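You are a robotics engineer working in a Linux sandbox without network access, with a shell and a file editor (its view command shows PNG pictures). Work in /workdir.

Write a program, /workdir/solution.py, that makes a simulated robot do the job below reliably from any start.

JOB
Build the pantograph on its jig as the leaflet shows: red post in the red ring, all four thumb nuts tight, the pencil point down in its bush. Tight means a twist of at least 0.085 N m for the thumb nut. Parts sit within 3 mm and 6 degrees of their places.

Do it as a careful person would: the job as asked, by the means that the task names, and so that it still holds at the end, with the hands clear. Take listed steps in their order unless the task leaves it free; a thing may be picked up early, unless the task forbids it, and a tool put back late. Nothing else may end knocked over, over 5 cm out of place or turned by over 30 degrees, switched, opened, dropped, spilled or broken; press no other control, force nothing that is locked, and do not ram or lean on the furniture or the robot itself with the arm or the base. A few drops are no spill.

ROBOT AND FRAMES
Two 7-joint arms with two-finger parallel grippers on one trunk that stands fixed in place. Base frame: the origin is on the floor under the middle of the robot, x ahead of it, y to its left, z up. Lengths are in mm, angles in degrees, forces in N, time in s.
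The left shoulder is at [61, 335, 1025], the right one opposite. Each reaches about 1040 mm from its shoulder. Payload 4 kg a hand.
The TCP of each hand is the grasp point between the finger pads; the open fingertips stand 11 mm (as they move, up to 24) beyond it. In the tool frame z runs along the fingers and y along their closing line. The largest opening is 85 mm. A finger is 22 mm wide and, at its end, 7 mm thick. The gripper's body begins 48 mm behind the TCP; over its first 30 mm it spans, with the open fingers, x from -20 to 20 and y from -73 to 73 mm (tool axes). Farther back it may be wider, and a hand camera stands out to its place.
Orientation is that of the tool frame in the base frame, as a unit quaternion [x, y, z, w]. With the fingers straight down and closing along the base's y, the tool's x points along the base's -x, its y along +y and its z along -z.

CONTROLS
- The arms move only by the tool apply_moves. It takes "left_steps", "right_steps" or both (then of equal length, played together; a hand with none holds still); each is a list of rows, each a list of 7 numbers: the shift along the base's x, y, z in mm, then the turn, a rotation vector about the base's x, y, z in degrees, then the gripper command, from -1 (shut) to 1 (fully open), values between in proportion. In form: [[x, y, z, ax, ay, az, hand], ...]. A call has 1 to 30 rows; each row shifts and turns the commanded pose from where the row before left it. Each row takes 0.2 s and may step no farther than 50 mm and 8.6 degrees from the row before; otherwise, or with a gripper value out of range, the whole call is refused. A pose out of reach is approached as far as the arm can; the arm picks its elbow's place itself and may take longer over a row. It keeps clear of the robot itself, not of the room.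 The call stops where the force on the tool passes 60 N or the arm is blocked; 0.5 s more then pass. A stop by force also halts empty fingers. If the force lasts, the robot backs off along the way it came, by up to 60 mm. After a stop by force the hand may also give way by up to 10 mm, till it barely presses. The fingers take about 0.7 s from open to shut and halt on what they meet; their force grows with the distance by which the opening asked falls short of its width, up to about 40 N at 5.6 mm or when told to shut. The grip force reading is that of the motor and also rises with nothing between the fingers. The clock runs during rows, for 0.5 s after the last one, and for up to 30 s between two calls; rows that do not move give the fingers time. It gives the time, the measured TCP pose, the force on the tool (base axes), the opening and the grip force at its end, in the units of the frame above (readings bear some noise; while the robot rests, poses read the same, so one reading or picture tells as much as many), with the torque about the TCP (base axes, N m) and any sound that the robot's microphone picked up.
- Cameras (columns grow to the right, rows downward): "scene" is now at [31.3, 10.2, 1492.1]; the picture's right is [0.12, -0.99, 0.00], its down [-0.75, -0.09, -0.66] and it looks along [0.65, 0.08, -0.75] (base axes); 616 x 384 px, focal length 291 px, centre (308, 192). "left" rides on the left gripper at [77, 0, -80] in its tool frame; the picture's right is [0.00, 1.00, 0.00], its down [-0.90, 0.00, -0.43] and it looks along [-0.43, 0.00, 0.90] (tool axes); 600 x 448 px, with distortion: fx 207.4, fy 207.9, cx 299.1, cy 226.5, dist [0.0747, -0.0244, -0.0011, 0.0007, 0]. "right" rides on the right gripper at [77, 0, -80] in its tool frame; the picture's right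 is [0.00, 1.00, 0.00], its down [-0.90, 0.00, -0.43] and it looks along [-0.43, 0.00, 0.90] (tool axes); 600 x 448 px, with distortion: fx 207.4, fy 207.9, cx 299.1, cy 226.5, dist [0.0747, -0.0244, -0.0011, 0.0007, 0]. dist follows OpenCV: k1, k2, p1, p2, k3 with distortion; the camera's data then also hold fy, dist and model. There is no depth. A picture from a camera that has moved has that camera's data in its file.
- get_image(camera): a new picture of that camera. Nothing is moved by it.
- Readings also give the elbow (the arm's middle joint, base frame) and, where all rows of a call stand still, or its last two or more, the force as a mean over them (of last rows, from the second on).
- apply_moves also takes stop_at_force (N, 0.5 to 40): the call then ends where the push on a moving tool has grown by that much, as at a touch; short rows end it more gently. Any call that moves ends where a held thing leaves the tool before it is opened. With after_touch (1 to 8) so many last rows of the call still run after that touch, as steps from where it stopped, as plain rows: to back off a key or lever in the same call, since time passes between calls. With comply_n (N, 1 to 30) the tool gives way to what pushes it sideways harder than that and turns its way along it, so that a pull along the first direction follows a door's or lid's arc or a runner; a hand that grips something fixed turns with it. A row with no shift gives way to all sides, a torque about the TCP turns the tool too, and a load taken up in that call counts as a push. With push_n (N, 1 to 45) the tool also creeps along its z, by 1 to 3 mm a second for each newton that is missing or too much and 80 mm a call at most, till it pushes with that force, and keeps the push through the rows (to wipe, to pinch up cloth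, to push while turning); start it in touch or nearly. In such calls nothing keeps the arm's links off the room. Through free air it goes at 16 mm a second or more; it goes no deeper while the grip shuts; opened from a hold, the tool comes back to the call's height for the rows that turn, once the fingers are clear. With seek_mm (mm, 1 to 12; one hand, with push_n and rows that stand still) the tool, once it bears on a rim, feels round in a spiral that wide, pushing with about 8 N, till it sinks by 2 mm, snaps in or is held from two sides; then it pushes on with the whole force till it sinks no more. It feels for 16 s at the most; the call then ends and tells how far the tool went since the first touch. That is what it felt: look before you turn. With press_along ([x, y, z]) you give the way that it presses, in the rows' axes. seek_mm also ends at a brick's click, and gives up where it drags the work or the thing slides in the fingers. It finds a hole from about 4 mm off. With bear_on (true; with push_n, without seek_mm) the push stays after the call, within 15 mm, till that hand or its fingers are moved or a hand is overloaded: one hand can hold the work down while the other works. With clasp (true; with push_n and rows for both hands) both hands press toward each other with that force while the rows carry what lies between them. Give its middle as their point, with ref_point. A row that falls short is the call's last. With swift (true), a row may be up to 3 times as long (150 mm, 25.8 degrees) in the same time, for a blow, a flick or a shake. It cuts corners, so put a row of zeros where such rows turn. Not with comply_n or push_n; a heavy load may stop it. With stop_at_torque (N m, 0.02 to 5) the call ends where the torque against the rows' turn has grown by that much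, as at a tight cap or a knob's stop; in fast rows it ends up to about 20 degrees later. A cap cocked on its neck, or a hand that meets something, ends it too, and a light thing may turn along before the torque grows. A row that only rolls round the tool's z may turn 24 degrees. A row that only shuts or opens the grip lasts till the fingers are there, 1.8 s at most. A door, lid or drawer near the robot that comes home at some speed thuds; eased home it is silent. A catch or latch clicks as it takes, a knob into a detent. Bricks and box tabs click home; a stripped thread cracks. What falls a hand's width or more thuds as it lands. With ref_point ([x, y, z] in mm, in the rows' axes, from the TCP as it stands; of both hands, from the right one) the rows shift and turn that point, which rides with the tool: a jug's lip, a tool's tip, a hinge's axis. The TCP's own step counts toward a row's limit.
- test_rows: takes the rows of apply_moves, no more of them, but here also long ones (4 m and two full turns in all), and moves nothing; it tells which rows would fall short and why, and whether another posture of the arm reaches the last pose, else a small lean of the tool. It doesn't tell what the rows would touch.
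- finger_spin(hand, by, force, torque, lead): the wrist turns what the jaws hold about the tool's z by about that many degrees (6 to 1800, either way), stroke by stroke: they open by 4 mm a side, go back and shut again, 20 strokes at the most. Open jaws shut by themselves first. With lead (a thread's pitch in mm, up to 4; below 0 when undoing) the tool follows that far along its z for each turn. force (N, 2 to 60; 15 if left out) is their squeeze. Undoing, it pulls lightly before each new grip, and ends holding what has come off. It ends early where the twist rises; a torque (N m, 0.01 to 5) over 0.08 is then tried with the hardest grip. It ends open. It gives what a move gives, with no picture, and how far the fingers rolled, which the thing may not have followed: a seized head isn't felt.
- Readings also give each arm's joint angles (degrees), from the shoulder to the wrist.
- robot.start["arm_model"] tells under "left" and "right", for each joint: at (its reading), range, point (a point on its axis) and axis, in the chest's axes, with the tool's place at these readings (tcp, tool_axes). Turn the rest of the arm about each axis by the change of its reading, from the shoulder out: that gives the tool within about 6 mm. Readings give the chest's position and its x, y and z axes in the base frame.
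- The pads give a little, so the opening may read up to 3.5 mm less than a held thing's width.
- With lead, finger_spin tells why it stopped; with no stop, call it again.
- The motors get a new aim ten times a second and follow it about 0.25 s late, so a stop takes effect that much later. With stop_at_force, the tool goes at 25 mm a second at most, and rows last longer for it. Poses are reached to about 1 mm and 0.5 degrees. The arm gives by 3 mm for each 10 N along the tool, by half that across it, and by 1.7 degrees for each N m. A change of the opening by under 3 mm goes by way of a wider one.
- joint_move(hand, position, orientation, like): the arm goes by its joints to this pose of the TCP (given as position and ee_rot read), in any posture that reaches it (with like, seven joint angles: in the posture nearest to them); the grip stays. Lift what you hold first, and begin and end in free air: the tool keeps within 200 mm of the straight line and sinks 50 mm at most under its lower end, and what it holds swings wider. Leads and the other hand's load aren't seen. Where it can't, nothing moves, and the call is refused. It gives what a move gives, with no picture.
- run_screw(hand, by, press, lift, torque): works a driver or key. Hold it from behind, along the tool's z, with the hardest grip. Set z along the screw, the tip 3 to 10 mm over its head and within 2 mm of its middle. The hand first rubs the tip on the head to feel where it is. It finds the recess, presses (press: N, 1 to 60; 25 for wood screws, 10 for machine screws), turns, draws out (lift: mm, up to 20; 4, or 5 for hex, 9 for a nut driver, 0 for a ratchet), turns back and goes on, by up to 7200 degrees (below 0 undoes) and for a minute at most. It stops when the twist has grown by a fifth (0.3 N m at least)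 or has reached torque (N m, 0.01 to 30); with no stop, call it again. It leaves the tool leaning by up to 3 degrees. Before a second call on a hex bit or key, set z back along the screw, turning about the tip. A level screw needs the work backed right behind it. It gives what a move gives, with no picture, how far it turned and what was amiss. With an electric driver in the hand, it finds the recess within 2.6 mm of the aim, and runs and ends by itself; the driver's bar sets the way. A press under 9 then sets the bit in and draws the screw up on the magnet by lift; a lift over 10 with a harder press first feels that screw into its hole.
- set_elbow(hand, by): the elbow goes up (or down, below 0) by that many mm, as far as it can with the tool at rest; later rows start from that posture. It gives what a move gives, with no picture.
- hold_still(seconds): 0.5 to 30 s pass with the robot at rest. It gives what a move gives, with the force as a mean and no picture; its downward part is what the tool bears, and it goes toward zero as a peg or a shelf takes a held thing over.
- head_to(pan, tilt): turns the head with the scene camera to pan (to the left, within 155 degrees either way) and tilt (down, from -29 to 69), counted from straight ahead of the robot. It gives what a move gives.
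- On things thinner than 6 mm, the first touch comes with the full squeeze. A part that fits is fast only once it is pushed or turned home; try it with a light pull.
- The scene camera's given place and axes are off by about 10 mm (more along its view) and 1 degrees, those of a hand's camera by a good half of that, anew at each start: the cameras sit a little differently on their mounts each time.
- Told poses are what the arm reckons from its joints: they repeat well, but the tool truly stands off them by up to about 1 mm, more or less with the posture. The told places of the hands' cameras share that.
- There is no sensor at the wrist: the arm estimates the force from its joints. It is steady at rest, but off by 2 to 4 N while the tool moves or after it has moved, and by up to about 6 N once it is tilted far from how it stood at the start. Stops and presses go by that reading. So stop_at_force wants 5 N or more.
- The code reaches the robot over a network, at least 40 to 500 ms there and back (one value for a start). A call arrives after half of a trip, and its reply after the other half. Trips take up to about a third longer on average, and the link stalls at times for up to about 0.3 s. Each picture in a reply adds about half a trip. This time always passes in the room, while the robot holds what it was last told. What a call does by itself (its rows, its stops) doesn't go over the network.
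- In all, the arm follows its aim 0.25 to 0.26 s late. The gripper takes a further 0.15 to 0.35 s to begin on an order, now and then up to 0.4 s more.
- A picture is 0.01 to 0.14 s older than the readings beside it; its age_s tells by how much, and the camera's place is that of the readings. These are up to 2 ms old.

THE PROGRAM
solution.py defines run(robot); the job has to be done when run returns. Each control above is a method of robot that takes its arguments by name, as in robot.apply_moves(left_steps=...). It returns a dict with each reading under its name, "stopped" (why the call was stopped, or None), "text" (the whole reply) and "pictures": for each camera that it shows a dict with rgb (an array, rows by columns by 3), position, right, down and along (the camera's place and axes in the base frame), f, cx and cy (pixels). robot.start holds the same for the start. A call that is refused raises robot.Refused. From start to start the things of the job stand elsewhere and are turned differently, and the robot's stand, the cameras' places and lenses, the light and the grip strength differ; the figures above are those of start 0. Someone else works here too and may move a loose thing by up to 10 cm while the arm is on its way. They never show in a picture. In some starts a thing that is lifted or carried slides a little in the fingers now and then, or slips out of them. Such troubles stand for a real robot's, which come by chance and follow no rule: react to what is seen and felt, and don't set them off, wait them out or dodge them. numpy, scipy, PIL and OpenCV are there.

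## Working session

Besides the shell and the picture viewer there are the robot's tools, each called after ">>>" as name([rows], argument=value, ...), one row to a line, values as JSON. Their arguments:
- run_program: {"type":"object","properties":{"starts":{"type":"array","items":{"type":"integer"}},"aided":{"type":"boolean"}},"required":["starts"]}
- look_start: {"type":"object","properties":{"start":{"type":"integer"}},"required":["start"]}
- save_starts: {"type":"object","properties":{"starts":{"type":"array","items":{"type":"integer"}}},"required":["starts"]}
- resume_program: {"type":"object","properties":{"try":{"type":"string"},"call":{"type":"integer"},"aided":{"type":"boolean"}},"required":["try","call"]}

Start 0 reads:
time_s: 0.0
left_position: [448.1, 102.2, 1035.8]
left_ee_rot: [0.0, 1.0, 0.0, 0.0]
left_contact_force: [0.0, 0.0, 0.0]
left_torque: [0.0, 0.0, 0.0]
left_gripper_width: 85.1
left_gripper_force: 0.1
left_joint angles: [9.4, 23.3, -31.3, 82.7, 12.1, 77.4, 138.7]
left_elbow: [222.1, 310.1, 1413.0]
right_position: [501.6, -320.2, 998.8]
right_ee_rot: [0.0, 1.0, 0.0, 0.0]
right_contact_force: [0.0, 0.0, 0.0]
right_torque: [0.0, 0.0, 0.0]
right_gripper_width: 85.1
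right_gripper_force: 0.1
right_joint angles: [-37.1, 33.4, -62.7, 88.8, 30.3, 76.4, 151.0]
right_elbow: [235.8, -473.9, 1379.0]
chest position: [-0.1, -0.0, 1024.8]
chest axes: [[1.0, 0.0004, 0.0], [-0.0004, 1.0, 0.0], [0.0, 0.0, 1.0]]
head pan, tilt: [6.6, 48.9]
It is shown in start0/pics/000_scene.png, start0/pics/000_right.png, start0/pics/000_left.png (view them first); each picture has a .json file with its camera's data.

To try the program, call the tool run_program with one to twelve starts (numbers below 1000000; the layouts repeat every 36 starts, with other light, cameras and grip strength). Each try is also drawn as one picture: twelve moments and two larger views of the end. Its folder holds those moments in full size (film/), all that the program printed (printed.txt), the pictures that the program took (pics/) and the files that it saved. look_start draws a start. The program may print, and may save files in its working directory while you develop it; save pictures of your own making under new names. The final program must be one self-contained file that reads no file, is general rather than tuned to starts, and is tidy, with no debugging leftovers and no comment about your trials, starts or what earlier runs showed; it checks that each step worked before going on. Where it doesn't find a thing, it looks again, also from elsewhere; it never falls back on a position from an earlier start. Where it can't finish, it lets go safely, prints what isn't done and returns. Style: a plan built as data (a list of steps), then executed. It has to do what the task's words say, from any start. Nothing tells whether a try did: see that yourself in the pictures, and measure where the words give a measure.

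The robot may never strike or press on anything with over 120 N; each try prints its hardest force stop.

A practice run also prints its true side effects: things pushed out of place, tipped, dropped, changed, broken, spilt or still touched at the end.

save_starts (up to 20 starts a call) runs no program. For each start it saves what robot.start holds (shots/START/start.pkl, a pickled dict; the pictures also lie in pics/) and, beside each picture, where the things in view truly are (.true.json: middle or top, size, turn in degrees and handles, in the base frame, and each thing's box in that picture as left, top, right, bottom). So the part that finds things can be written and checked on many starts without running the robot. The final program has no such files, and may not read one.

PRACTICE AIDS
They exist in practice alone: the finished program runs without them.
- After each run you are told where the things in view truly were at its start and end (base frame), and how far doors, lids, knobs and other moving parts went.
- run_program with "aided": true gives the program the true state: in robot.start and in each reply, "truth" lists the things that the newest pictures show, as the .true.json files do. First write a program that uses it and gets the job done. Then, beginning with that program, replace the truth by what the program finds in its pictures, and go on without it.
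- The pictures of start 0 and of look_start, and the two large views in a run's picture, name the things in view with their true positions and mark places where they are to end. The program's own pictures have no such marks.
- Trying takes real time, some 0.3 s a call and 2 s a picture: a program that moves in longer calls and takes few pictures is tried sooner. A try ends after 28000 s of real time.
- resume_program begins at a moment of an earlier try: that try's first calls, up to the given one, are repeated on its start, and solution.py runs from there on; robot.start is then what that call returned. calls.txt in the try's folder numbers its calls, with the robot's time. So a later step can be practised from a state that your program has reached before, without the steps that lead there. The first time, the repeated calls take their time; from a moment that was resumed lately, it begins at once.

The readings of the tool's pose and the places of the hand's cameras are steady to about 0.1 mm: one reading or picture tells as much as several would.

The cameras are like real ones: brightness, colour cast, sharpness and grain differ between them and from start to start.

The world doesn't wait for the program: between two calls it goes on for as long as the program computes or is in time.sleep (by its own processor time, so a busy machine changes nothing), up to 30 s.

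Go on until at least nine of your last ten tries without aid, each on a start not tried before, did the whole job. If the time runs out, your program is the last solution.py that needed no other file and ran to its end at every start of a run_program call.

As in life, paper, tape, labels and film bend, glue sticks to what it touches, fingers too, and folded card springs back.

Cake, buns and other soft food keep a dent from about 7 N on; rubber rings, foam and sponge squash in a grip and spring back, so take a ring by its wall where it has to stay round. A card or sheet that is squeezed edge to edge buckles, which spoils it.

```bash
cd /workdir; ls -laR . | head -50; cat start0/pics/*.json; nproc; free -g; python3 -c "import cv2,scipy,numpy;print(cv2.__version__,scipy.__version__,numpy.__version__)"
```

```text
.:
total 16
drwxr-xr-x  4 agent agent 4096 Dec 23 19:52 .
drwxr-xr-x 22 root  root  4096 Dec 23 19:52 ..
drwxr-xr-x  2 agent agent 4096 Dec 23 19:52 pics
drwxr-xr-x  3 agent agent 4096 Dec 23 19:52 start0

./pics:
total 8
drwxr-xr-x 2 agent agent 4096 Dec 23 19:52 .
drwxr-xr-x 4 agent agent 4096 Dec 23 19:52 ..

./start0:
total 12
drwxr-xr-x 3 agent agent 4096 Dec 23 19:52 .
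drwxr-xr-x 4 agent agent 4096 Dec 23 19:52 ..
drwxr-xr-x 2 agent agent 4096 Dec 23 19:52 pics

./start0/pics:
total 980
drwxr-xr-x 2 agent agent   4096 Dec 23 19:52 .
drwxr-xr-x 3 agent agent   4096 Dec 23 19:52 ..
-rw-r--r-- 1 agent agent    272 Jan  1  1970 000_left.json
-rw-r--r-- 1 agent agent 323424 Jan  1  1970 000_left.png
-rw-r--r-- 1 agent agent    269 Jan  1  1970 000_right.json
-rw-r--r-- 1 agent agent 359813 Jan  1  1970 000_right.png
-rw-r--r-- 1 agent agent    194 Jan  1  1970 000_scene.json
-rw-r--r-- 1 agent agent 296696 Jan  1  1970 000_scene.png
{"position": [371.8, 101.8, 1115.8], "right": [0.0002, 1.0, 0.0002], "down": [0.9033, -0.0003, 0.4291], "along": [0.4291, 0.0001, -0.9033], "f": 207.4, "cx": 299.1, "cy": 226.5, "fy": 207.9, "dist": [0.0747, -0.0244, -0.0011, 0.0007, 0], "model": "radial", "age_s": 0.036}{"position": [424.6, -319.7, 1078.4], "right": [0.0002, 1.0, 0.0005], "down": [0.9028, -0.0003, 0.43], "along": [0.43, 0.0004, -0.9028], "f": 207.4, "cx": 299.1, "cy": 226.5, "fy": 207.9, "dist": [0.0747, -0.0244, -0.0011, 0.0007, 0], "model": "radial", "age_s": 0.039}{"position": [31.3, 10.2, 1492.1], "right": [0.1162, -0.9932, 0.0], "down": [-0.7482, -0.0875, -0.6576], "along": [0.6532, 0.0764, -0.7533], "f": 290.7, "cx": 308.0, "cy": 192.0, "age_s": 0.029}2
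               total        used        free      shared  buff/cache   available
Mem:               3           0           3           0           0           3
Swap:              0           0           0
4.12.0 1.16.1 2.3.5
```

View /workdir/start0/pics/000_scene.png

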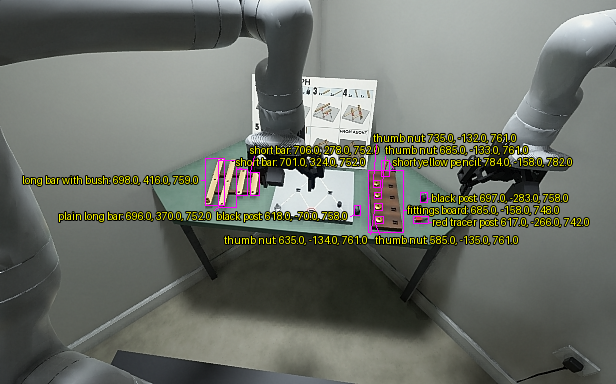

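View /workdir/start0/pics/000_right.png

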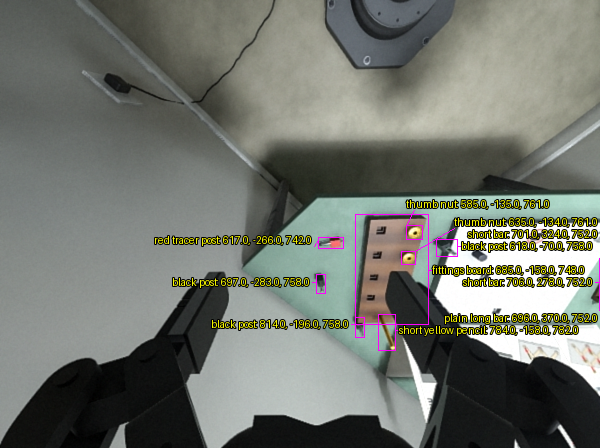

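View /workdir/start0/pics/000_left.png

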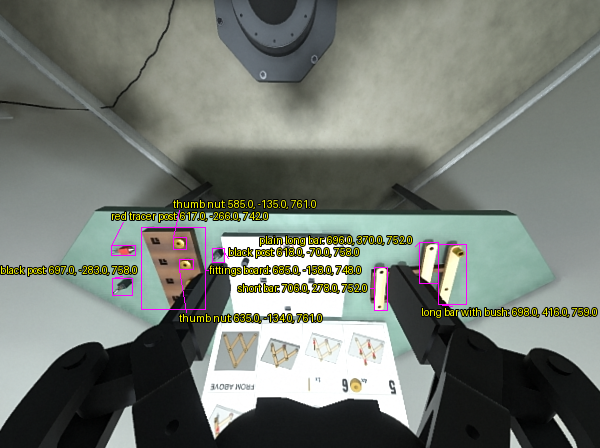

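>>> save_starts(starts=[0,1,2,3,4,5,6,7,8,9,10,11,12,13,14,15,16,17,18,19])

```text
shots/0: start.pkl, pics/000_scene.true.json, pics/000_right.true.json, pics/000_left.true.json
shots/1: start.pkl, pics/000_scene.true.json, pics/000_right.true.json, pics/000_left.true.json
shots/2: start.pkl, pics/000_scene.true.json, pics/000_right.true.json, pics/000_left.true.json
shots/3: start.pkl, pics/000_scene.true.json, pics/000_right.true.json, pics/000_left.true.json
shots/4: start.pkl, pics/000_scene.true.json, pics/000_right.true.json, pics/000_left.true.json
shots/5: start.pkl, pics/000_scene.true.json, pics/000_right.true.json, pics/000_left.true.json
shots/6: start.pkl, pics/000_scene.true.json, pics/000_right.true.json, pics/000_left.true.json
shots/7: start.pkl, pics/000_scene.true.json, pics/000_right.true.json, pics/000_left.true.json
shots/8: start.pkl, pics/000_scene.true.json, pics/000_right.true.json, pics/000_left.true.json
shots/9: start.pkl, pics/000_scene.true.json, pics/000_right.true.json, pics/000_left.true.json
shots/10: start.pkl, pics/000_scene.true.json, pics/000_right.true.json, pics/000_left.true.json
shots/11: start.pkl, pics/000_scene.true.json, pics/000_right.true.json, pics/000_left.true.json
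shots/12: start.pkl, pics/000_scene.true.json, pics/000_right.true.json, pics/000_left.true.json
shots/13: start.pkl, pics/000_scene.true.json, pics/000_right.true.json, pics/000_left.true.json
shots/14: start.pkl, pics/000_scene.true.json, pics/000_right.true.json, pics/000_left.true.json
shots/15: start.pkl, pics/000_scene.true.json, pics/000_right.true.json, pics/000_left.true.json
shots/16: start.pkl, pics/000_scene.true.json, pics/000_right.true.json, pics/000_left.true.json
shots/17: start.pkl, pics/000_scene.true.json, pics/000_right.true.json, pics/000_left.true.json
shots/18: start.pkl, pics/000_scene.true.json, pics/000_right.true.json, pics/000_left.true.json
shots/19: start.pkl, pics/000_scene.true.json, pics/000_right.true.json, pics/000_left.true.json
```

>>> look_start(start=1)

```text
time_s: 0.0
left_position: [529.8, 120.2, 1007.9]
left_ee_rot: [0.0, 1.0, 0.0, 0.0]
left_contact_force: [0.0, 0.0, 0.0]
left_torque: [0.0, 0.0, 0.0]
left_gripper_width: 85.1
left_gripper_force: 0.1
left_joint angles: [6.3, 33.4, -31.6, 72.7, 17.1, 78.6, 142.9]
left_elbow: [287.9, 310.9, 1378.1]
right_position: [531.5, -333.3, 1006.0]
right_ee_rot: [0.0, 1.0, 0.0, 0.001]
right_contact_force: [0.0, 0.0, 0.0]
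right_torque: [0.0, 0.0, 0.0]
right_gripper_width: 85.1
right_gripper_force: 0.0
right_joint angles: [-39.6, 46.6, -80.3, 81.8, 45.8, 88.5, 142.2]
right_elbow: [286.0, -530.0, 1318.9]
chest position: [-0.0, -0.1, 1024.8]
chest axes: [[1.0, 0.0004, 0.0], [-0.0004, 1.0, 0.0], [0.0, 0.0, 1.0]]
head pan, tilt: [16.6, 57.1]
pictures: runs/002_start1/pics/000_scene.png, runs/002_start1/pics/000_right.png, runs/002_start1/pics/000_left.png
```

```bash
cd /workdir; cat shots/0/pics/000_scene.true.json; echo; ls -R shots/0 runs; python3 -c "
import pickle
d=pickle.load(open('shots/0/start.pkl','rb'))
for k,v in d.items():
    if k!='pictures': print(k,repr(v))
print({k:{a:(b if a!='rgb' else b.shape) for a,b in v.items()} for k,v in d['pictures'].items()})
"
```

```text
{"time_s": 0.0, "things": [{"name": "black post", "centre": [697.0, -283.0, 758.0], "size": [14.0, 14.0, 46.0], "yaw": -75.0, "tilt": 0, "foot_top_z": [735.0, 780.0], "box": [420, 192, 427, 202]}, {"name": "black post", "centre": [814.0, -196.0, 758.0], "size": [14.0, 14.0, 46.0], "yaw": -178.0, "tilt": 0, "foot_top_z": [735.0, 781.0]}, {"name": "black post", "centre": [618.0, -70.0, 758.0], "size": [14.0, 14.0, 46.0], "yaw": -61.0, "tilt": 0, "foot_top_z": [735.0, 780.0], "box": [354, 205, 360, 215]}, {"name": "red tracer post", "centre": [617.0, -266.0, 742.0], "size": [14.0, 14.0, 46.0], "yaw": -170.0, "tilt": 90, "foot_top_z": [735.0, 749.0], "box": [413, 216, 428, 223]}, {"name": "plain long bar", "centre": [696.0, 370.0, 752.0], "size": [220.0, 20.0, 6.0], "yaw": -173.0, "tilt": 0, "foot_top_z": [749.0, 755.0], "box": [218, 160, 236, 207]}, {"name": "short bar", "centre": [701.0, 324.0, 752.0], "size": [120.0, 20.0, 6.0], "yaw": -173.0, "tilt": 0, "foot_top_z": [749.0, 755.0], "box": [236, 169, 247, 195]},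 {"name": "short bar", "centre": [706.0, 278.0, 752.0], "size": [120.0, 20.0, 6.0], "yaw": -173.0, "tilt": 0, "foot_top_z": [749.0, 755.0], "box": [250, 172, 259, 195]}, {"name": "long bar with bush", "centre": [698.0, 416.0, 759.0], "size": [220.0, 20.0, 20.0], "yaw": -173.0, "tilt": 0, "foot_top_z": [749.0, 769.0], "box": [205, 158, 224, 205]}, {"name": "short yellow pencil", "centre": [784.0, -158.0, 782.0], "size": [8.0, 8.0, 85.0], "yaw": -89.0, "tilt": 3, "foot_top_z": [740.0, 825.0], "box": [381, 160, 389, 176]}, {"name": "thumb nut", "centre": [585.0, -135.0, 761.0], "size": [21.0, 21.0, 12.0], "yaw": -89.0, "tilt": 0, "foot_top_z": [755.0, 767.0], "box": [375, 216, 383, 223]}, {"name": "thumb nut", "centre": [635.0, -134.0, 761.0], "size": [21.0, 21.0, 12.0], "yaw": -89.0, "tilt": 0, "foot_top_z": [755.0, 767.0], "box": [374, 203, 382, 210]}, {"name": "thumb nut", "centre": [685.0, -133.0, 761.0], "size": [21.0, 21.0, 12.0], "yaw": -89.0, "tilt": 0, "foot_top_z": [755.0, 767.0], "box": [374, 192, 381, 198]}, {"name": "thumb nut", "centre": [735.0, -132.0, 761.0], "size": [21.0, 21.0, 12.0], "yaw": -89.0, "tilt": 0, "foot_top_z": [755.0, 767.0], "box": [373, 180, 380, 187]}, {"name": "fittings board", "centre": [685.0, -158.0, 748.0], "size": [90.0, 240.0, 26.0], "yaw": -89.0, "tilt": 0, "foot_top_z": [735.0, 761.0], "box": [368, 170, 403, 232]}]}
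runs:
002_start1

runs/002_start1:
pics

runs/002_start1/pics:
000_left.json
000_left.png
000_right.json
000_right.png
000_scene.json
000_scene.png

shots/0:
pics
start.pkl

shots/0/pics:
000_left.json
000_left.png
000_left.true.json
000_right.json
000_right.png
000_right.true.json
000_scene.json
000_scene.png
000_scene.true.json
stopped None
text 'time_s: 0.0\nleft_position: [448.1, 102.2, 1035.8]\nleft_ee_rot: [0.0, 1.0, 0.0, 0.0]\nleft_contact_force: [0.0, 0.0, 0.0]\nleft_torque: [0.0, 0.0, 0.0]\nleft_gripper_width: 85.1\nleft_gripper_force: 0.1\nleft_joint angles: [9.4, 23.3, -31.3, 82.7, 12.1, 77.4, 138.7]\nleft_elbow: [222.1, 310.1, 1413.0]\nright_position: [501.6, -320.2, 998.8]\nright_ee_rot: [0.0, 1.0, 0.0, 0.0]\nright_contact_force: [0.0, 0.0, 0.0]\nright_torque: [0.0, 0.0, 0.0]\nright_gripper_width: 85.1\nright_gripper_force: 0.1\nright_joint angles: [-37.1, 33.4, -62.7, 88.8, 30.3, 76.4, 151.0]\nright_elbow: [235.8, -473.9, 1379.0]\nchest position: [-0.1, -0.0, 1024.8]\nchest axes: [[1.0, 0.0004, 0.0], [-0.0004, 1.0, 0.0], [0.0, 0.0, 1.0]]\nhead pan, tilt: [6.6, 48.9]'
time_s 0.0
left_position [448.1, 102.2, 1035.8]
left_ee_rot [0.0, 1.0, 0.0, 0.0]
left_contact_force [0.0, 0.0, 0.0]
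left_torque [0.0, 0.0, 0.0]
left_gripper_width 85.1
left_gripper_force 0.1
left_joint angles [9.4, 23.3, -31.3, 82.7, 12.1, 77.4, 138.7]
left_elbow [222.1, 310.1, 1413.0]
right_position [501.6, -320.2, 998.8]
right_ee_rot [0.0, 1.0, 0.0, 0.0]
right_contact_force [0.0, 0.0, 0.0]
right_torque [0.0, 0.0, 0.0]
right_gripper_width 85.1
right_gripper_force 0.1
right_joint angles [-37.1, 33.4, -62.7, 88.8, 30.3, 76.4, 151.0]
right_elbow [235.8, -473.9, 1379.0]
chest position [-0.1, -0.0, 1024.8]
chest axes [[1.0, 0.0004, 0.0], [-0.0004, 1.0, 0.0], [0.0, 0.0, 1.0]]
head pan, tilt [6.6, 48.9]
arm_model {'left': {'at': [9.41, 23.26, -31.3, 82.73, 12.13, 77.39, 138.71], 'range': [[-175.0, 175.0], [-126.0, 126.0], [-175.0, 175.0], [2.0, 145.0], [-175.0, 175.0], [-117.0, 117.0], [-175.0, 175.0]], 'point': [[60.0, 330.0, -128.4], [60.9, 335.3, 0.0], [143.9, 328.0, 193.3], [222.0, 309.6, 387.9], [370.9, 170.5, 343.6], [448.5, 102.2, 320.5], [448.3, 102.0, 153.0]], 'axis': [[0.0, 0.0, -1.0], [0.1634, 0.9866, 0.0], [0.3896, -0.0645, 0.9187], [0.6105, 0.765, -0.2051], [0.7333, -0.6438, -0.2185], [0.6597, 0.7515, -0.0002], [-0.0003, 0.0, -1.0]], 'slides': [False, False, False, False, False, False, False], 'tcp': [448.3, 102.0, 11.0], 'tool_axes': [[-1.0, -0.0002, 0.0003], [-0.0002, 1.0, 0.0], [-0.0003, 0.0, -1.0]]}, 'right': {'at': [-37.07, 33.45, -62.68, 88.79, 30.26, 76.35, 151.03], 'range': [[-175.0, 175.0], [-126.0, 126.0], [-175.0, 175.0], [2.0, 145.0], [-175.0, 175.0], [-117.0, 117.0], [-175.0, 175.0]], 'point': [[60.0, -330.0, -128.4], [56.8, -334.3, 0.0], [145.4, -409.3, 175.5], [236.0, -474.0, 354.2], [411.2, -370.7, 308.3], [501.1, -320.6, 283.4], [501.2, -320.4, 115.9]], 'axis': [[0.0, 0.0, 1.0], [0.6028, 0.7979, 0.0], [-0.4398, 0.3323, -0.8344], [-0.3149, 0.813, 0.4897], [-0.8502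, -0.471, 0.2352], [-0.4846, 0.8748, -0.0001], [-0.0007, -0.0002, 1.0]], 'slides': [False, False, False, False, False, False, False], 'tcp': [501.3, -320.4, -26.1], 'tool_axes': [[-1.0, -0.0002, -0.0007], [-0.0002, 1.0, 0.0002], [0.0007, 0.0002, -1.0]]}}
{'scene': {'position': array([  31.3,   10.2, 1492.1]), 'right': array([ 0.1162, -0.9932,  0.    ]), 'down': array([-0.7482, -0.0875, -0.6576]), 'along': array([ 0.6532,  0.0764, -0.7533]), 'f': 290.7, 'cx': 308.0, 'cy': 192.0, 'age_s': 0.029, 'rgb': (384, 616, 3)}, 'right': {'position': array([ 424.6, -319.7, 1078.4]), 'right': array([2.e-04, 1.e+00, 5.e-04]), 'down': array([ 9.028e-01, -3.000e-04,  4.300e-01]), 'along': array([ 4.300e-01,  4.000e-04, -9.028e-01]), 'f': 207.4, 'cx': 299.1, 'cy': 226.5, 'fy': 207.9, 'dist': array([ 0.0747, -0.0244, -0.0011,  0.0007,  0.    ]), 'model': 'radial', 'age_s': 0.039, 'rgb': (448, 600, 3)}, 'left': {'position': array([ 371.8,  101.8, 1115.8]), 'right': array([2.e-04, 1.e+00, 2.e-04]), 'down': array([ 9.033e-01, -3.000e-04,  4.291e-01]), 'along': array([ 4.291e-01,  1.000e-04, -9.033e-01]), 'f': 207.4, 'cx': 299.1, 'cy': 226.5, 'fy': 207.9, 'dist': array([ 0.0747, -0.0244, -0.0011,  0.0007,  0.    ]), 'model': 'radial', 'age_s': 0.036, 'rgb': (448, 600, 3)}}
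```

View /workdir/runs/002_start1/pics/000_scene.png

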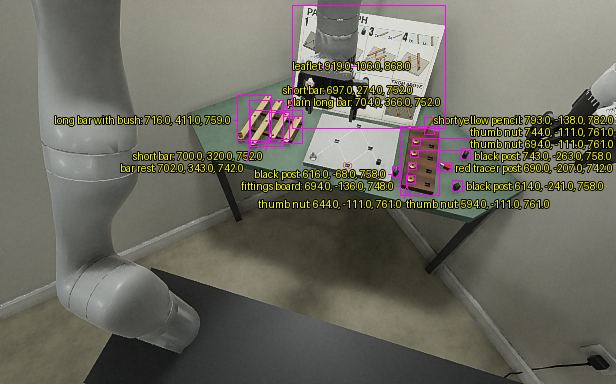

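View /workdir/runs/002_start1/pics/000_left.png

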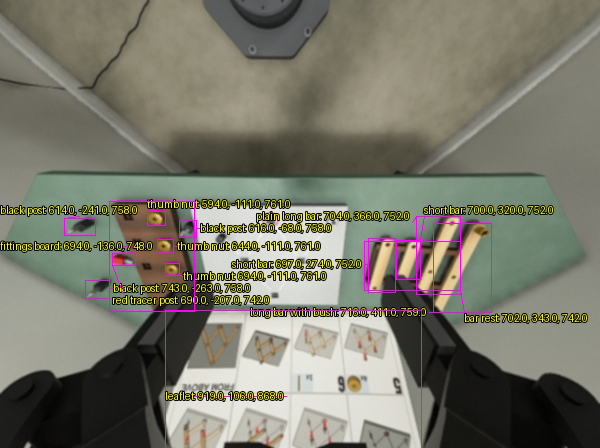

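```bash
cd /workdir; cat > tab.py <<'E'
import json,glob,sys,pickle
for s in map(int,sys.argv[1:]):
    seen={}
    for f in glob.glob(f'shots/{s}/pics/*.true.json'):
        for t in json.load(open(f))['things']:
            seen[(t['name'],tuple(t.get('centre',t.get('top',[]))))]=t
    d=pickle.load(open(f'shots/{s}/start.pkl','rb'))
    print('START',s,d['left_position'],d['right_position'],d['chest position'],d['head pan, tilt'])
    for k in sorted(seen):
        t=seen[k]
        if t['name']=='thumb nut':continue
        print('   ',{a:b for a,b in t.items() if a not in('box',)}.values())
E
python3 tab.py 0 1 2 3 4 5 6 7 | sed 's/dict_values//'
```

```text
START 0 [448.1, 102.2, 1035.8] [501.6, -320.2, 998.8] [-0.1, -0.0, 1024.8] [6.6, 48.9]
    (['black post', [618.0, -70.0, 758.0], [14.0, 14.0, 46.0], -61.0, 0, [735.0, 780.0]])
    (['black post', [697.0, -283.0, 758.0], [14.0, 14.0, 46.0], -75.0, 0, [735.0, 780.0]])
    (['black post', [814.0, -196.0, 758.0], [14.0, 14.0, 46.0], -178.0, 0, [735.0, 781.0]])
    (['fittings board', [685.0, -158.0, 748.0], [90.0, 240.0, 26.0], -89.0, 0, [735.0, 761.0]])
    (['long bar with bush', [698.0, 416.0, 759.0], [220.0, 20.0, 20.0], -173.0, 0, [749.0, 769.0]])
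    (['plain long bar', [696.0, 370.0, 752.0], [220.0, 20.0, 6.0], -173.0, 0, [749.0, 755.0]])
    (['red tracer post', [617.0, -266.0, 742.0], [14.0, 14.0, 46.0], -170.0, 90, [735.0, 749.0]])
    (['short bar', [701.0, 324.0, 752.0], [120.0, 20.0, 6.0], -173.0, 0, [749.0, 755.0]])
    (['short bar', [706.0, 278.0, 752.0], [120.0, 20.0, 6.0], -173.0, 0, [749.0, 755.0]])
    (['short yellow pencil', [784.0, -158.0, 782.0], [8.0, 8.0, 85.0], -89.0, 3, [740.0, 825.0]])
START 1 [529.8, 120.2, 1007.9] [531.5, -333.3, 1006.0] [-0.0, -0.1, 1024.8] [16.6, 57.1]
    (['bar rest', [702.0, 343.0, 742.0], [170.0, 90.0, 14.0], -95.0, 0, [735.0, 749.0]])
    (['black post', [614.0, -241.0, 758.0], [14.0, 14.0, 46.0], 36.0, 0, [735.0, 780.0]])
    (['black post', [616.0, -68.0, 758.0], [14.0, 14.0, 46.0], 150.0, 0, [735.0, 780.0]])
    (['black post', [743.0, -263.0, 758.0], [14.0, 14.0, 46.0], -20.0, 0, [735.0, 780.0]])
    (['fittings board', [694.0, -136.0, 748.0], [90.0, 240.0, 26.0], -90.0, 0, [735.0, 761.0]])
    (['leaflet', [919.0, 106.0, 868.0], [420.0, 193.0, 265.0], -90.0, 0, [735.0, 1000.0]])
    (['long bar with bush', [716.0, 411.0, 759.0], [220.0, 20.0, 20.0], 175.0, 0, [749.0, 769.0]])
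    (['plain long bar', [704.0, 366.0, 752.0], [220.0, 20.0, 6.0], 175.0, 0, [749.0, 755.0]])
    (['red tracer post', [690.0, -207.0, 742.0], [14.0, 14.0, 46.0], -20.0, 90, [735.0, 749.0]])
    (['short bar', [697.0, 274.0, 752.0], [120.0, 20.0, 6.0], 175.0, 0, [749.0, 755.0]])
    (['short bar', [700.0, 320.0, 752.0], [120.0, 20.0, 6.0], 175.0, 0, [749.0, 755.0]])
    (['short yellow pencil', [793.0, -138.0, 782.0], [8.0, 8.0, 85.0], -90.0, 3, [740.0, 825.0]])
START 2 [511.4, 269.9, 1040.2] [498.6, -217.4, 1026.5] [-0.1, 0.1, 1024.9] [6.1, 47.6]
    (['bar rest', [697.0, 422.0, 742.0], [170.0, 90.0, 14.0], -89.0, 0, [735.0, 749.0]])
    (['black post', [571.0, 2.0, 758.0], [14.0, 14.0, 46.0], 52.0, 0, [735.0, 781.0]])
    (['black post', [734.0, -162.0, 758.0], [14.0, 14.0, 46.0], 163.0, 0, [735.0, 780.0]])
    (['black post', [765.0, -195.0, 758.0], [14.0, 14.0, 46.0], -78.0, 0, [735.0, 780.0]])
    (['fittings board', [694.0, -65.0, 748.0], [90.0, 240.0, 26.0], -90.0, 0, [735.0, 761.0]])
    (['long bar with bush', [704.0, 491.0, 759.0], [220.0, 20.0, 20.0], -179.0, 0, [749.0, 769.0]])
    (['plain long bar', [697.0, 445.0, 752.0], [220.0, 20.0, 6.0], -179.0, 0, [749.0, 755.0]])
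    (['red tracer post', [545.0, -199.0, 742.0], [14.0, 14.0, 46.0], 80.0, 90, [735.0, 749.0]])
    (['short bar', [697.0, 399.0, 752.0], [120.0, 20.0, 6.0], -179.0, 0, [749.0, 755.0]])
    (['short bar', [698.0, 353.0, 752.0], [120.0, 20.0, 6.0], -179.0, 0, [749.0, 755.0]])
    (['short yellow pencil', [793.0, -67.0, 782.0], [8.0, 8.0, 85.0], -90.0, 3, [740.0, 825.0]])
START 3 [505.6, 199.7, 1010.5] [474.8, -264.9, 1021.0] [0.2, -0.0, 1024.9] [13.2, 52.7]
    (['bar rest', [699.0, 365.0, 742.0], [170.0, 90.0, 14.0], -83.0, 0, [735.0, 749.0]])
    (['black post', [677.0, -78.0, 752.0], [14.0, 14.0, 46.0], 169.0, 48, [730.0, 773.0]])
    (['black post', [686.0, -239.0, 758.0], [14.0, 14.0, 46.0], 175.0, 0, [735.0, 780.0]])
    (['black post', [738.0, -289.0, 758.0], [14.0, 14.0, 46.0], -128.0, 0, [735.0, 780.0]])
    (['fittings board', [686.0, -133.0, 748.0], [90.0, 240.0, 26.0], -96.0, 0, [735.0, 761.0]])
    (['long bar with bush', [698.0, 434.0, 759.0], [220.0, 20.0, 20.0], -173.0, 0, [749.0, 769.0]])
    (['plain long bar', [696.0, 388.0, 752.0], [220.0, 20.0, 6.0], -173.0, 0, [749.0, 755.0]])
    (['red tracer post', [613.0, -292.0, 742.0], [14.0, 14.0, 46.0], -171.0, 90, [735.0, 749.0]])
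    (['short bar', [702.0, 342.0, 752.0], [120.0, 20.0, 6.0], -173.0, 0, [749.0, 755.0]])
    (['short bar', [708.0, 297.0, 752.0], [120.0, 20.0, 6.0], -173.0, 0, [749.0, 755.0]])
    (['short yellow pencil', [784.0, -145.0, 782.0], [8.0, 8.0, 85.0], -96.0, 3, [740.0, 825.0]])
START 4 [530.8, 115.9, 1008.1] [490.9, -232.4, 1047.2] [0.2, -0.1, 1024.7] [19.8, 45.9]
    (['bar rest', [620.0, 340.0, 742.0], [170.0, 90.0, 14.0], -77.0, 0, [735.0, 749.0]])
    (['black post', [555.0, -279.0, 758.0], [14.0, 14.0, 46.0], -3.0, 0, [735.0, 780.0]])
    (['black post', [666.0, -252.0, 758.0], [14.0, 14.0, 46.0], -7.0, 0, [735.0, 780.0]])
    (['black post', [704.0, -226.0, 758.0], [14.0, 14.0, 46.0], 40.0, 0, [735.0, 780.0]])
    (['fittings board', [624.0, -136.0, 748.0], [90.0, 240.0, 26.0], -90.0, 0, [735.0, 761.0]])
    (['leaflet', [848.0, 106.0, 868.0], [420.0, 193.0, 265.0], -90.0, 0, [735.0, 1000.0]])
    (['long bar with bush', [612.0, 409.0, 759.0], [220.0, 20.0, 20.0], -167.0, 0, [749.0, 769.0]])
    (['plain long bar', [615.0, 362.0, 752.0], [220.0, 20.0, 6.0], -167.0, 0, [749.0, 755.0]])
    (['red tracer post', [758.0, -260.0, 742.0], [14.0, 14.0, 46.0], -169.0, 90, [735.0, 749.0]])
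    (['short bar', [625.0, 317.0, 752.0], [120.0, 20.0, 6.0], -167.0, 0, [749.0, 755.0]])
    (['short bar', [636.0, 272.0, 752.0], [120.0, 20.0, 6.0], -167.0, 0, [749.0, 755.0]])
    (['short yellow pencil', [723.0, -138.0, 782.0], [8.0, 8.0, 85.0], -90.0, 3, [740.0, 825.0]])
START 5 [516.2, 170.2, 1015.2] [514.0, -176.2, 993.6] [-0.0, -0.1, 1024.9] [16.4, 50.0]
    (['bar rest', [618.0, 421.0, 742.0], [170.0, 90.0, 14.0], -110.0, 0, [735.0, 749.0]])
    (['black post', [630.0, -121.0, 758.0], [14.0, 14.0, 46.0], -120.0, 0, [735.0, 781.0]])
    (['black post', [702.0, -175.0, 758.0], [14.0, 14.0, 46.0], -58.0, 0, [735.0, 780.0]])
    (['black post', [727.0, -140.0, 758.0], [14.0, 14.0, 46.0], -103.0, 0, [735.0, 780.0]])
    (['fittings board', [624.0, -65.0, 748.0], [90.0, 240.0, 26.0], -90.0, 0, [735.0, 761.0]])
    (['leaflet', [848.0, 177.0, 868.0], [420.0, 193.0, 265.0], -90.0, 0, [735.0, 1000.0]])
    (['long bar with bush', [650.0, 483.0, 759.0], [220.0, 20.0, 20.0], 160.0, 0, [749.0, 769.0]])
    (['plain long bar', [627.0, 443.0, 752.0], [220.0, 20.0, 6.0], 160.0, 0, [749.0, 755.0]])
    (['red tracer post', [644.0, -168.0, 742.0], [14.0, 14.0, 46.0], 23.0, 90, [735.0, 749.0]])
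    (['short bar', [594.0, 356.0, 752.0], [120.0, 20.0, 6.0], 160.0, 0, [749.0, 755.0]])
    (['short bar', [610.0, 400.0, 752.0], [120.0, 20.0, 6.0], 160.0, 0, [749.0, 755.0]])
    (['short yellow pencil', [722.0, -67.0, 782.0], [8.0, 8.0, 85.0], -90.0, 3, [740.0, 825.0]])
START 6 [376.2, 8.4, 1000.5] [521.5, -519.7, 1020.4] [-0.0, 0.1, 1024.7] [-3.0, 48.2]
    (['black post', [621.0, 117.0, 758.0], [14.0, 14.0, 46.0], -54.0, 0, [735.0, 780.0]])
    (['black post', [685.0, -353.0, 742.0], [14.0, 14.0, 46.0], -86.0, 90, [735.0, 749.0]])
    (['black post', [743.0, -437.0, 758.0], [14.0, 14.0, 46.0], -3.0, 0, [735.0, 780.0]])
    (['fittings board', [694.0, -277.0, 748.0], [90.0, 240.0, 26.0], -90.0, 0, [735.0, 761.0]])
    (['long bar with bush', [667.0, 289.0, 759.0], [220.0, 20.0, 20.0], -164.0, 0, [749.0, 769.0]])
    (['plain long bar', [672.0, 242.0, 752.0], [220.0, 20.0, 6.0], -164.0, 0, [749.0, 755.0]])
    (['red tracer post', [699.0, -363.0, 746.0], [14.0, 14.0, 46.0], -38.0, 83, [734.0, 758.0]])
    (['short bar', [685.0, 198.0, 752.0], [120.0, 20.0, 6.0], -164.0, 0, [749.0, 755.0]])
    (['short bar', [698.0, 154.0, 752.0], [120.0, 20.0, 6.0], -164.0, 0, [749.0, 755.0]])
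    (['short yellow pencil', [793.0, -279.0, 782.0], [8.0, 8.0, 85.0], -90.0, 3, [740.0, 825.0]])
START 7 [416.4, 195.1, 1090.1] [503.7, -204.1, 1041.8] [0.0, 0.1, 1024.7] [15.9, 51.8]
    (['black post', [557.0, 128.0, 758.0], [14.0, 14.0, 46.0], -161.0, 0, [735.0, 780.0]])
    (['black post', [657.0, -166.0, 758.0], [14.0, 14.0, 46.0], 123.0, 0, [735.0, 780.0]])
    (['black post', [756.0, -199.0, 758.0], [14.0, 14.0, 46.0], -94.0, 0, [735.0, 780.0]])
    (['fittings board', [691.0, -72.0, 748.0], [90.0, 240.0, 26.0], -96.0, 0, [735.0, 761.0]])
    (['long bar with bush', [697.0, 501.0, 759.0], [220.0, 20.0, 20.0], -169.0, 0, [749.0, 769.0]])
    (['plain long bar', [698.0, 455.0, 752.0], [220.0, 20.0, 6.0], -169.0, 0, [749.0, 755.0]])
    (['red tracer post', [557.0, -146.0, 742.0], [14.0, 14.0, 46.0], 124.0, 90, [735.0, 749.0]])
    (['short bar', [707.0, 409.0, 752.0], [120.0, 20.0, 6.0], -169.0, 0, [749.0, 755.0]])
    (['short bar', [717.0, 364.0, 752.0], [120.0, 20.0, 6.0], -169.0, 0, [749.0, 755.0]])
    (['short yellow pencil', [789.0, -84.0, 782.0], [8.0, 8.0, 85.0], -96.0, 3, [740.0, 825.0]])
```

```bash
cd /workdir; python3 -c "
import cv2,numpy as np
ims=[cv2.imread(f'shots/{s}/pics/000_scene.png') for s in range(12)]
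cv2.imwrite('m.png',np.vstack([np.hstack(ims[i*3:i*3+3]) for i in range(4)]))
"
```

```text
(no output)
```

View /workdir/m.png

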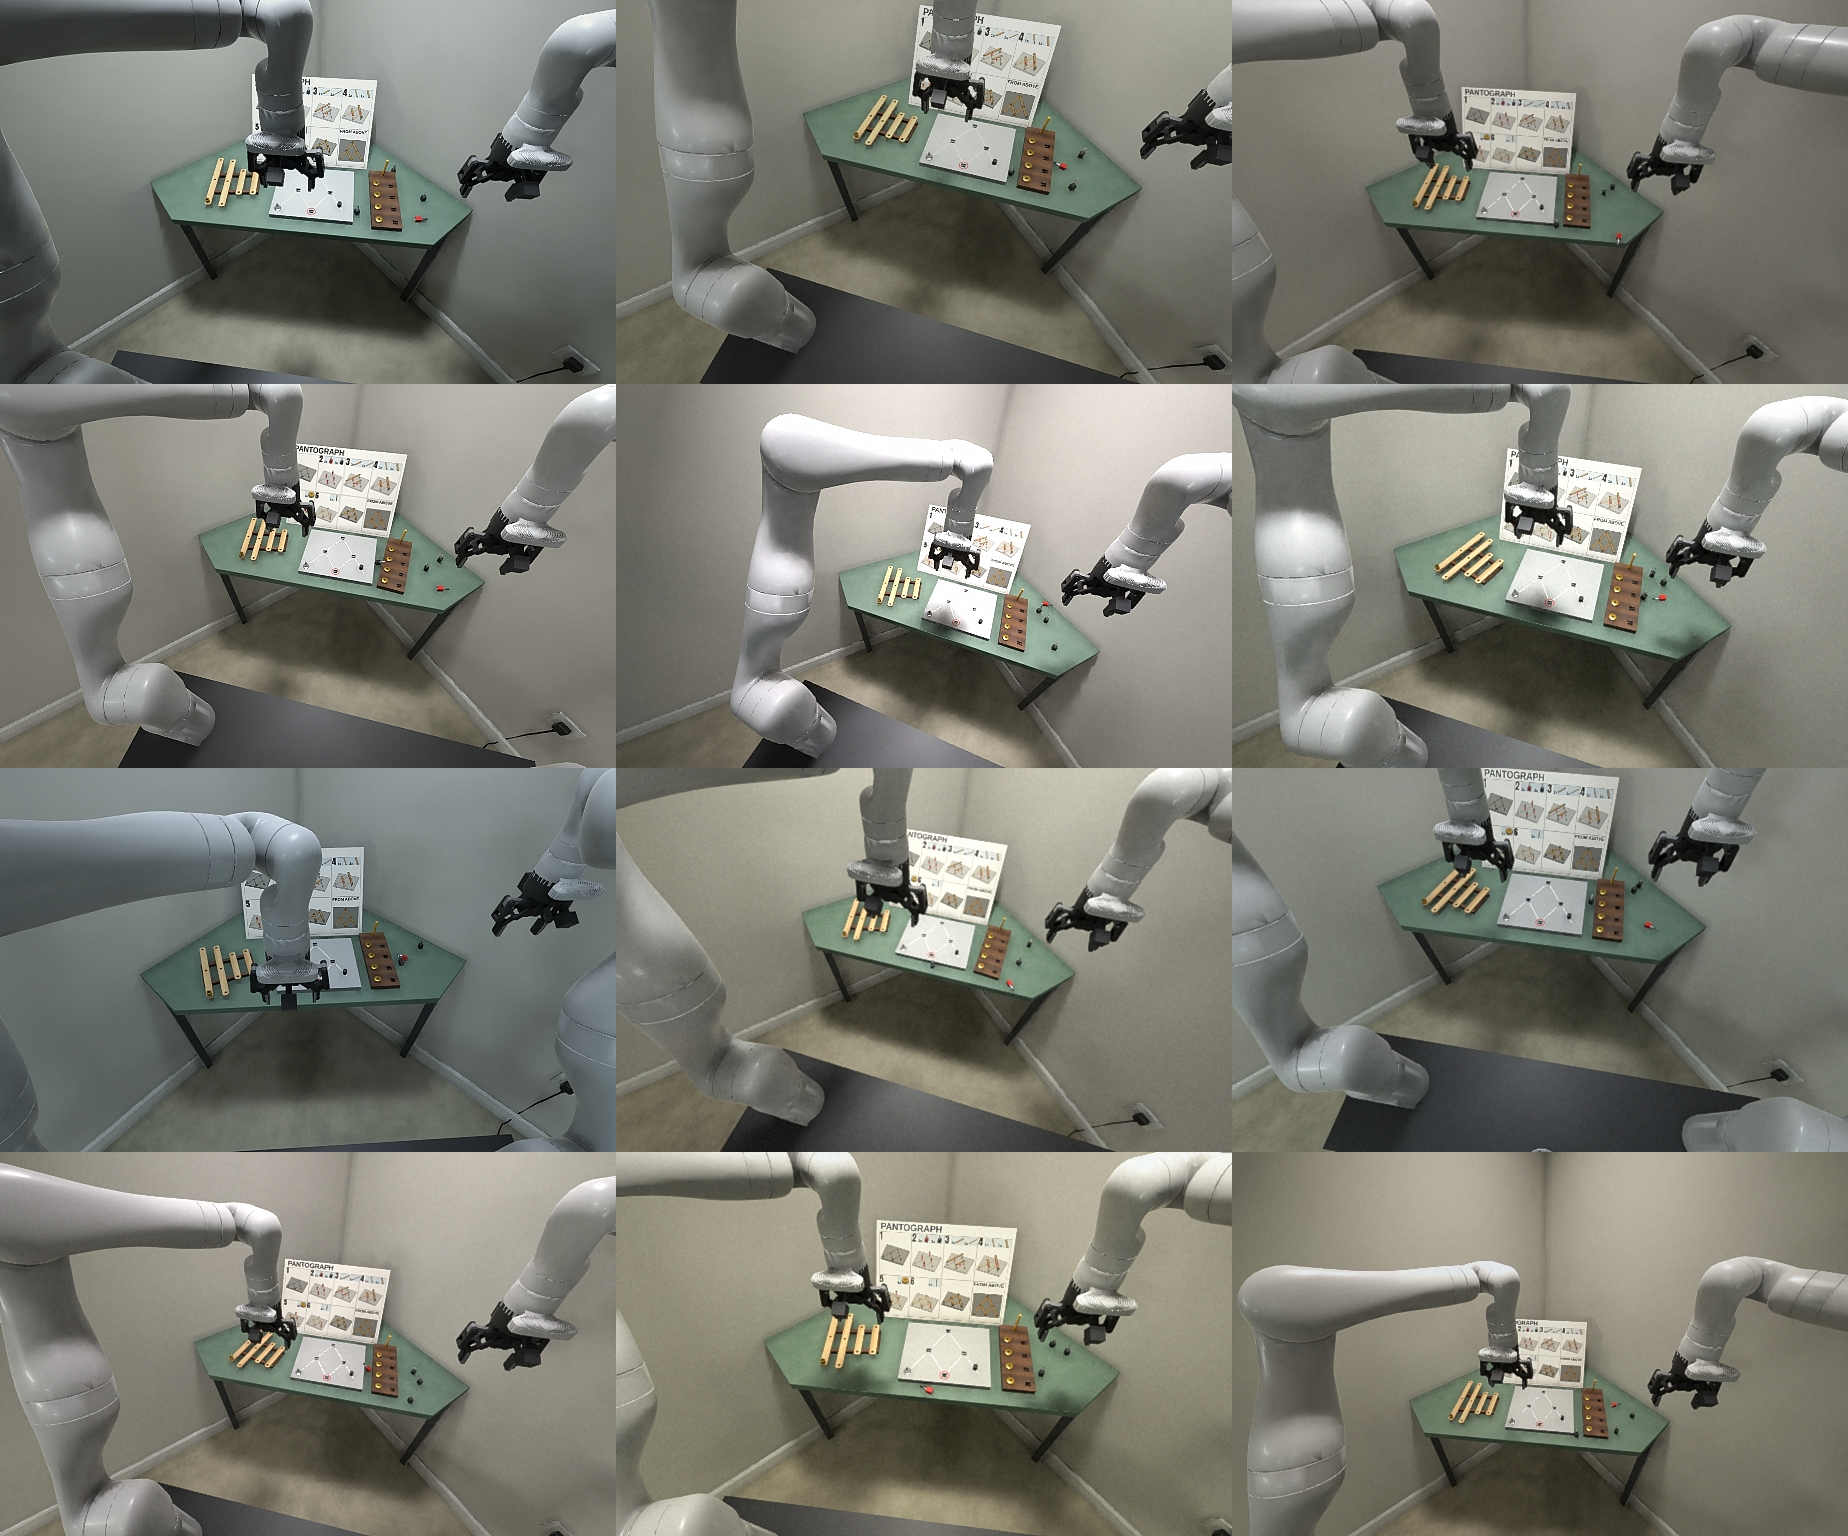

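>>> save_starts(starts=[20,21,22,23,24,25,26,27,28,29,30,31,32,33,34,35,36,39,42,72])

```text
shots/20: start.pkl, pics/000_scene.true.json, pics/000_right.true.json, pics/000_left.true.json
shots/21: start.pkl, pics/000_scene.true.json, pics/000_right.true.json, pics/000_left.true.json
shots/22: start.pkl, pics/000_scene.true.json, pics/000_right.true.json, pics/000_left.true.json
shots/23: start.pkl, pics/000_scene.true.json, pics/000_right.true.json, pics/000_left.true.json
shots/24: start.pkl, pics/000_scene.true.json, pics/000_right.true.json, pics/000_left.true.json
shots/25: start.pkl, pics/000_scene.true.json, pics/000_right.true.json, pics/000_left.true.json
shots/26: start.pkl, pics/000_scene.true.json, pics/000_right.true.json, pics/000_left.true.json
shots/27: start.pkl, pics/000_scene.true.json, pics/000_right.true.json, pics/000_left.true.json
shots/28: start.pkl, pics/000_scene.true.json, pics/000_right.true.json, pics/000_left.true.json
shots/29: start.pkl, pics/000_scene.true.json, pics/000_right.true.json, pics/000_left.true.json
shots/30: start.pkl, pics/000_scene.true.json, pics/000_right.true.json, pics/000_left.true.json
shots/31: start.pkl, pics/000_scene.true.json, pics/000_right.true.json, pics/000_left.true.json
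shots/32: start.pkl, pics/000_scene.true.json, pics/000_right.true.json, pics/000_left.true.json
shots/33: start.pkl, pics/000_scene.true.json, pics/000_right.true.json, pics/000_left.true.json
shots/34: start.pkl, pics/000_scene.true.json, pics/000_right.true.json, pics/000_left.true.json
shots/35: start.pkl, pics/000_scene.true.json, pics/000_right.true.json, pics/000_left.true.json
shots/36: start.pkl, pics/000_scene.true.json, pics/000_right.true.json, pics/000_left.true.json
shots/39: start.pkl, pics/000_scene.true.json, pics/000_right.true.json, pics/000_left.true.json
shots/42: start.pkl, pics/000_scene.true.json, pics/000_right.true.json, pics/000_left.true.json
shots/72: start.pkl, pics/000_scene.true.json, pics/000_right.true.json, pics/000_left.true.json
```

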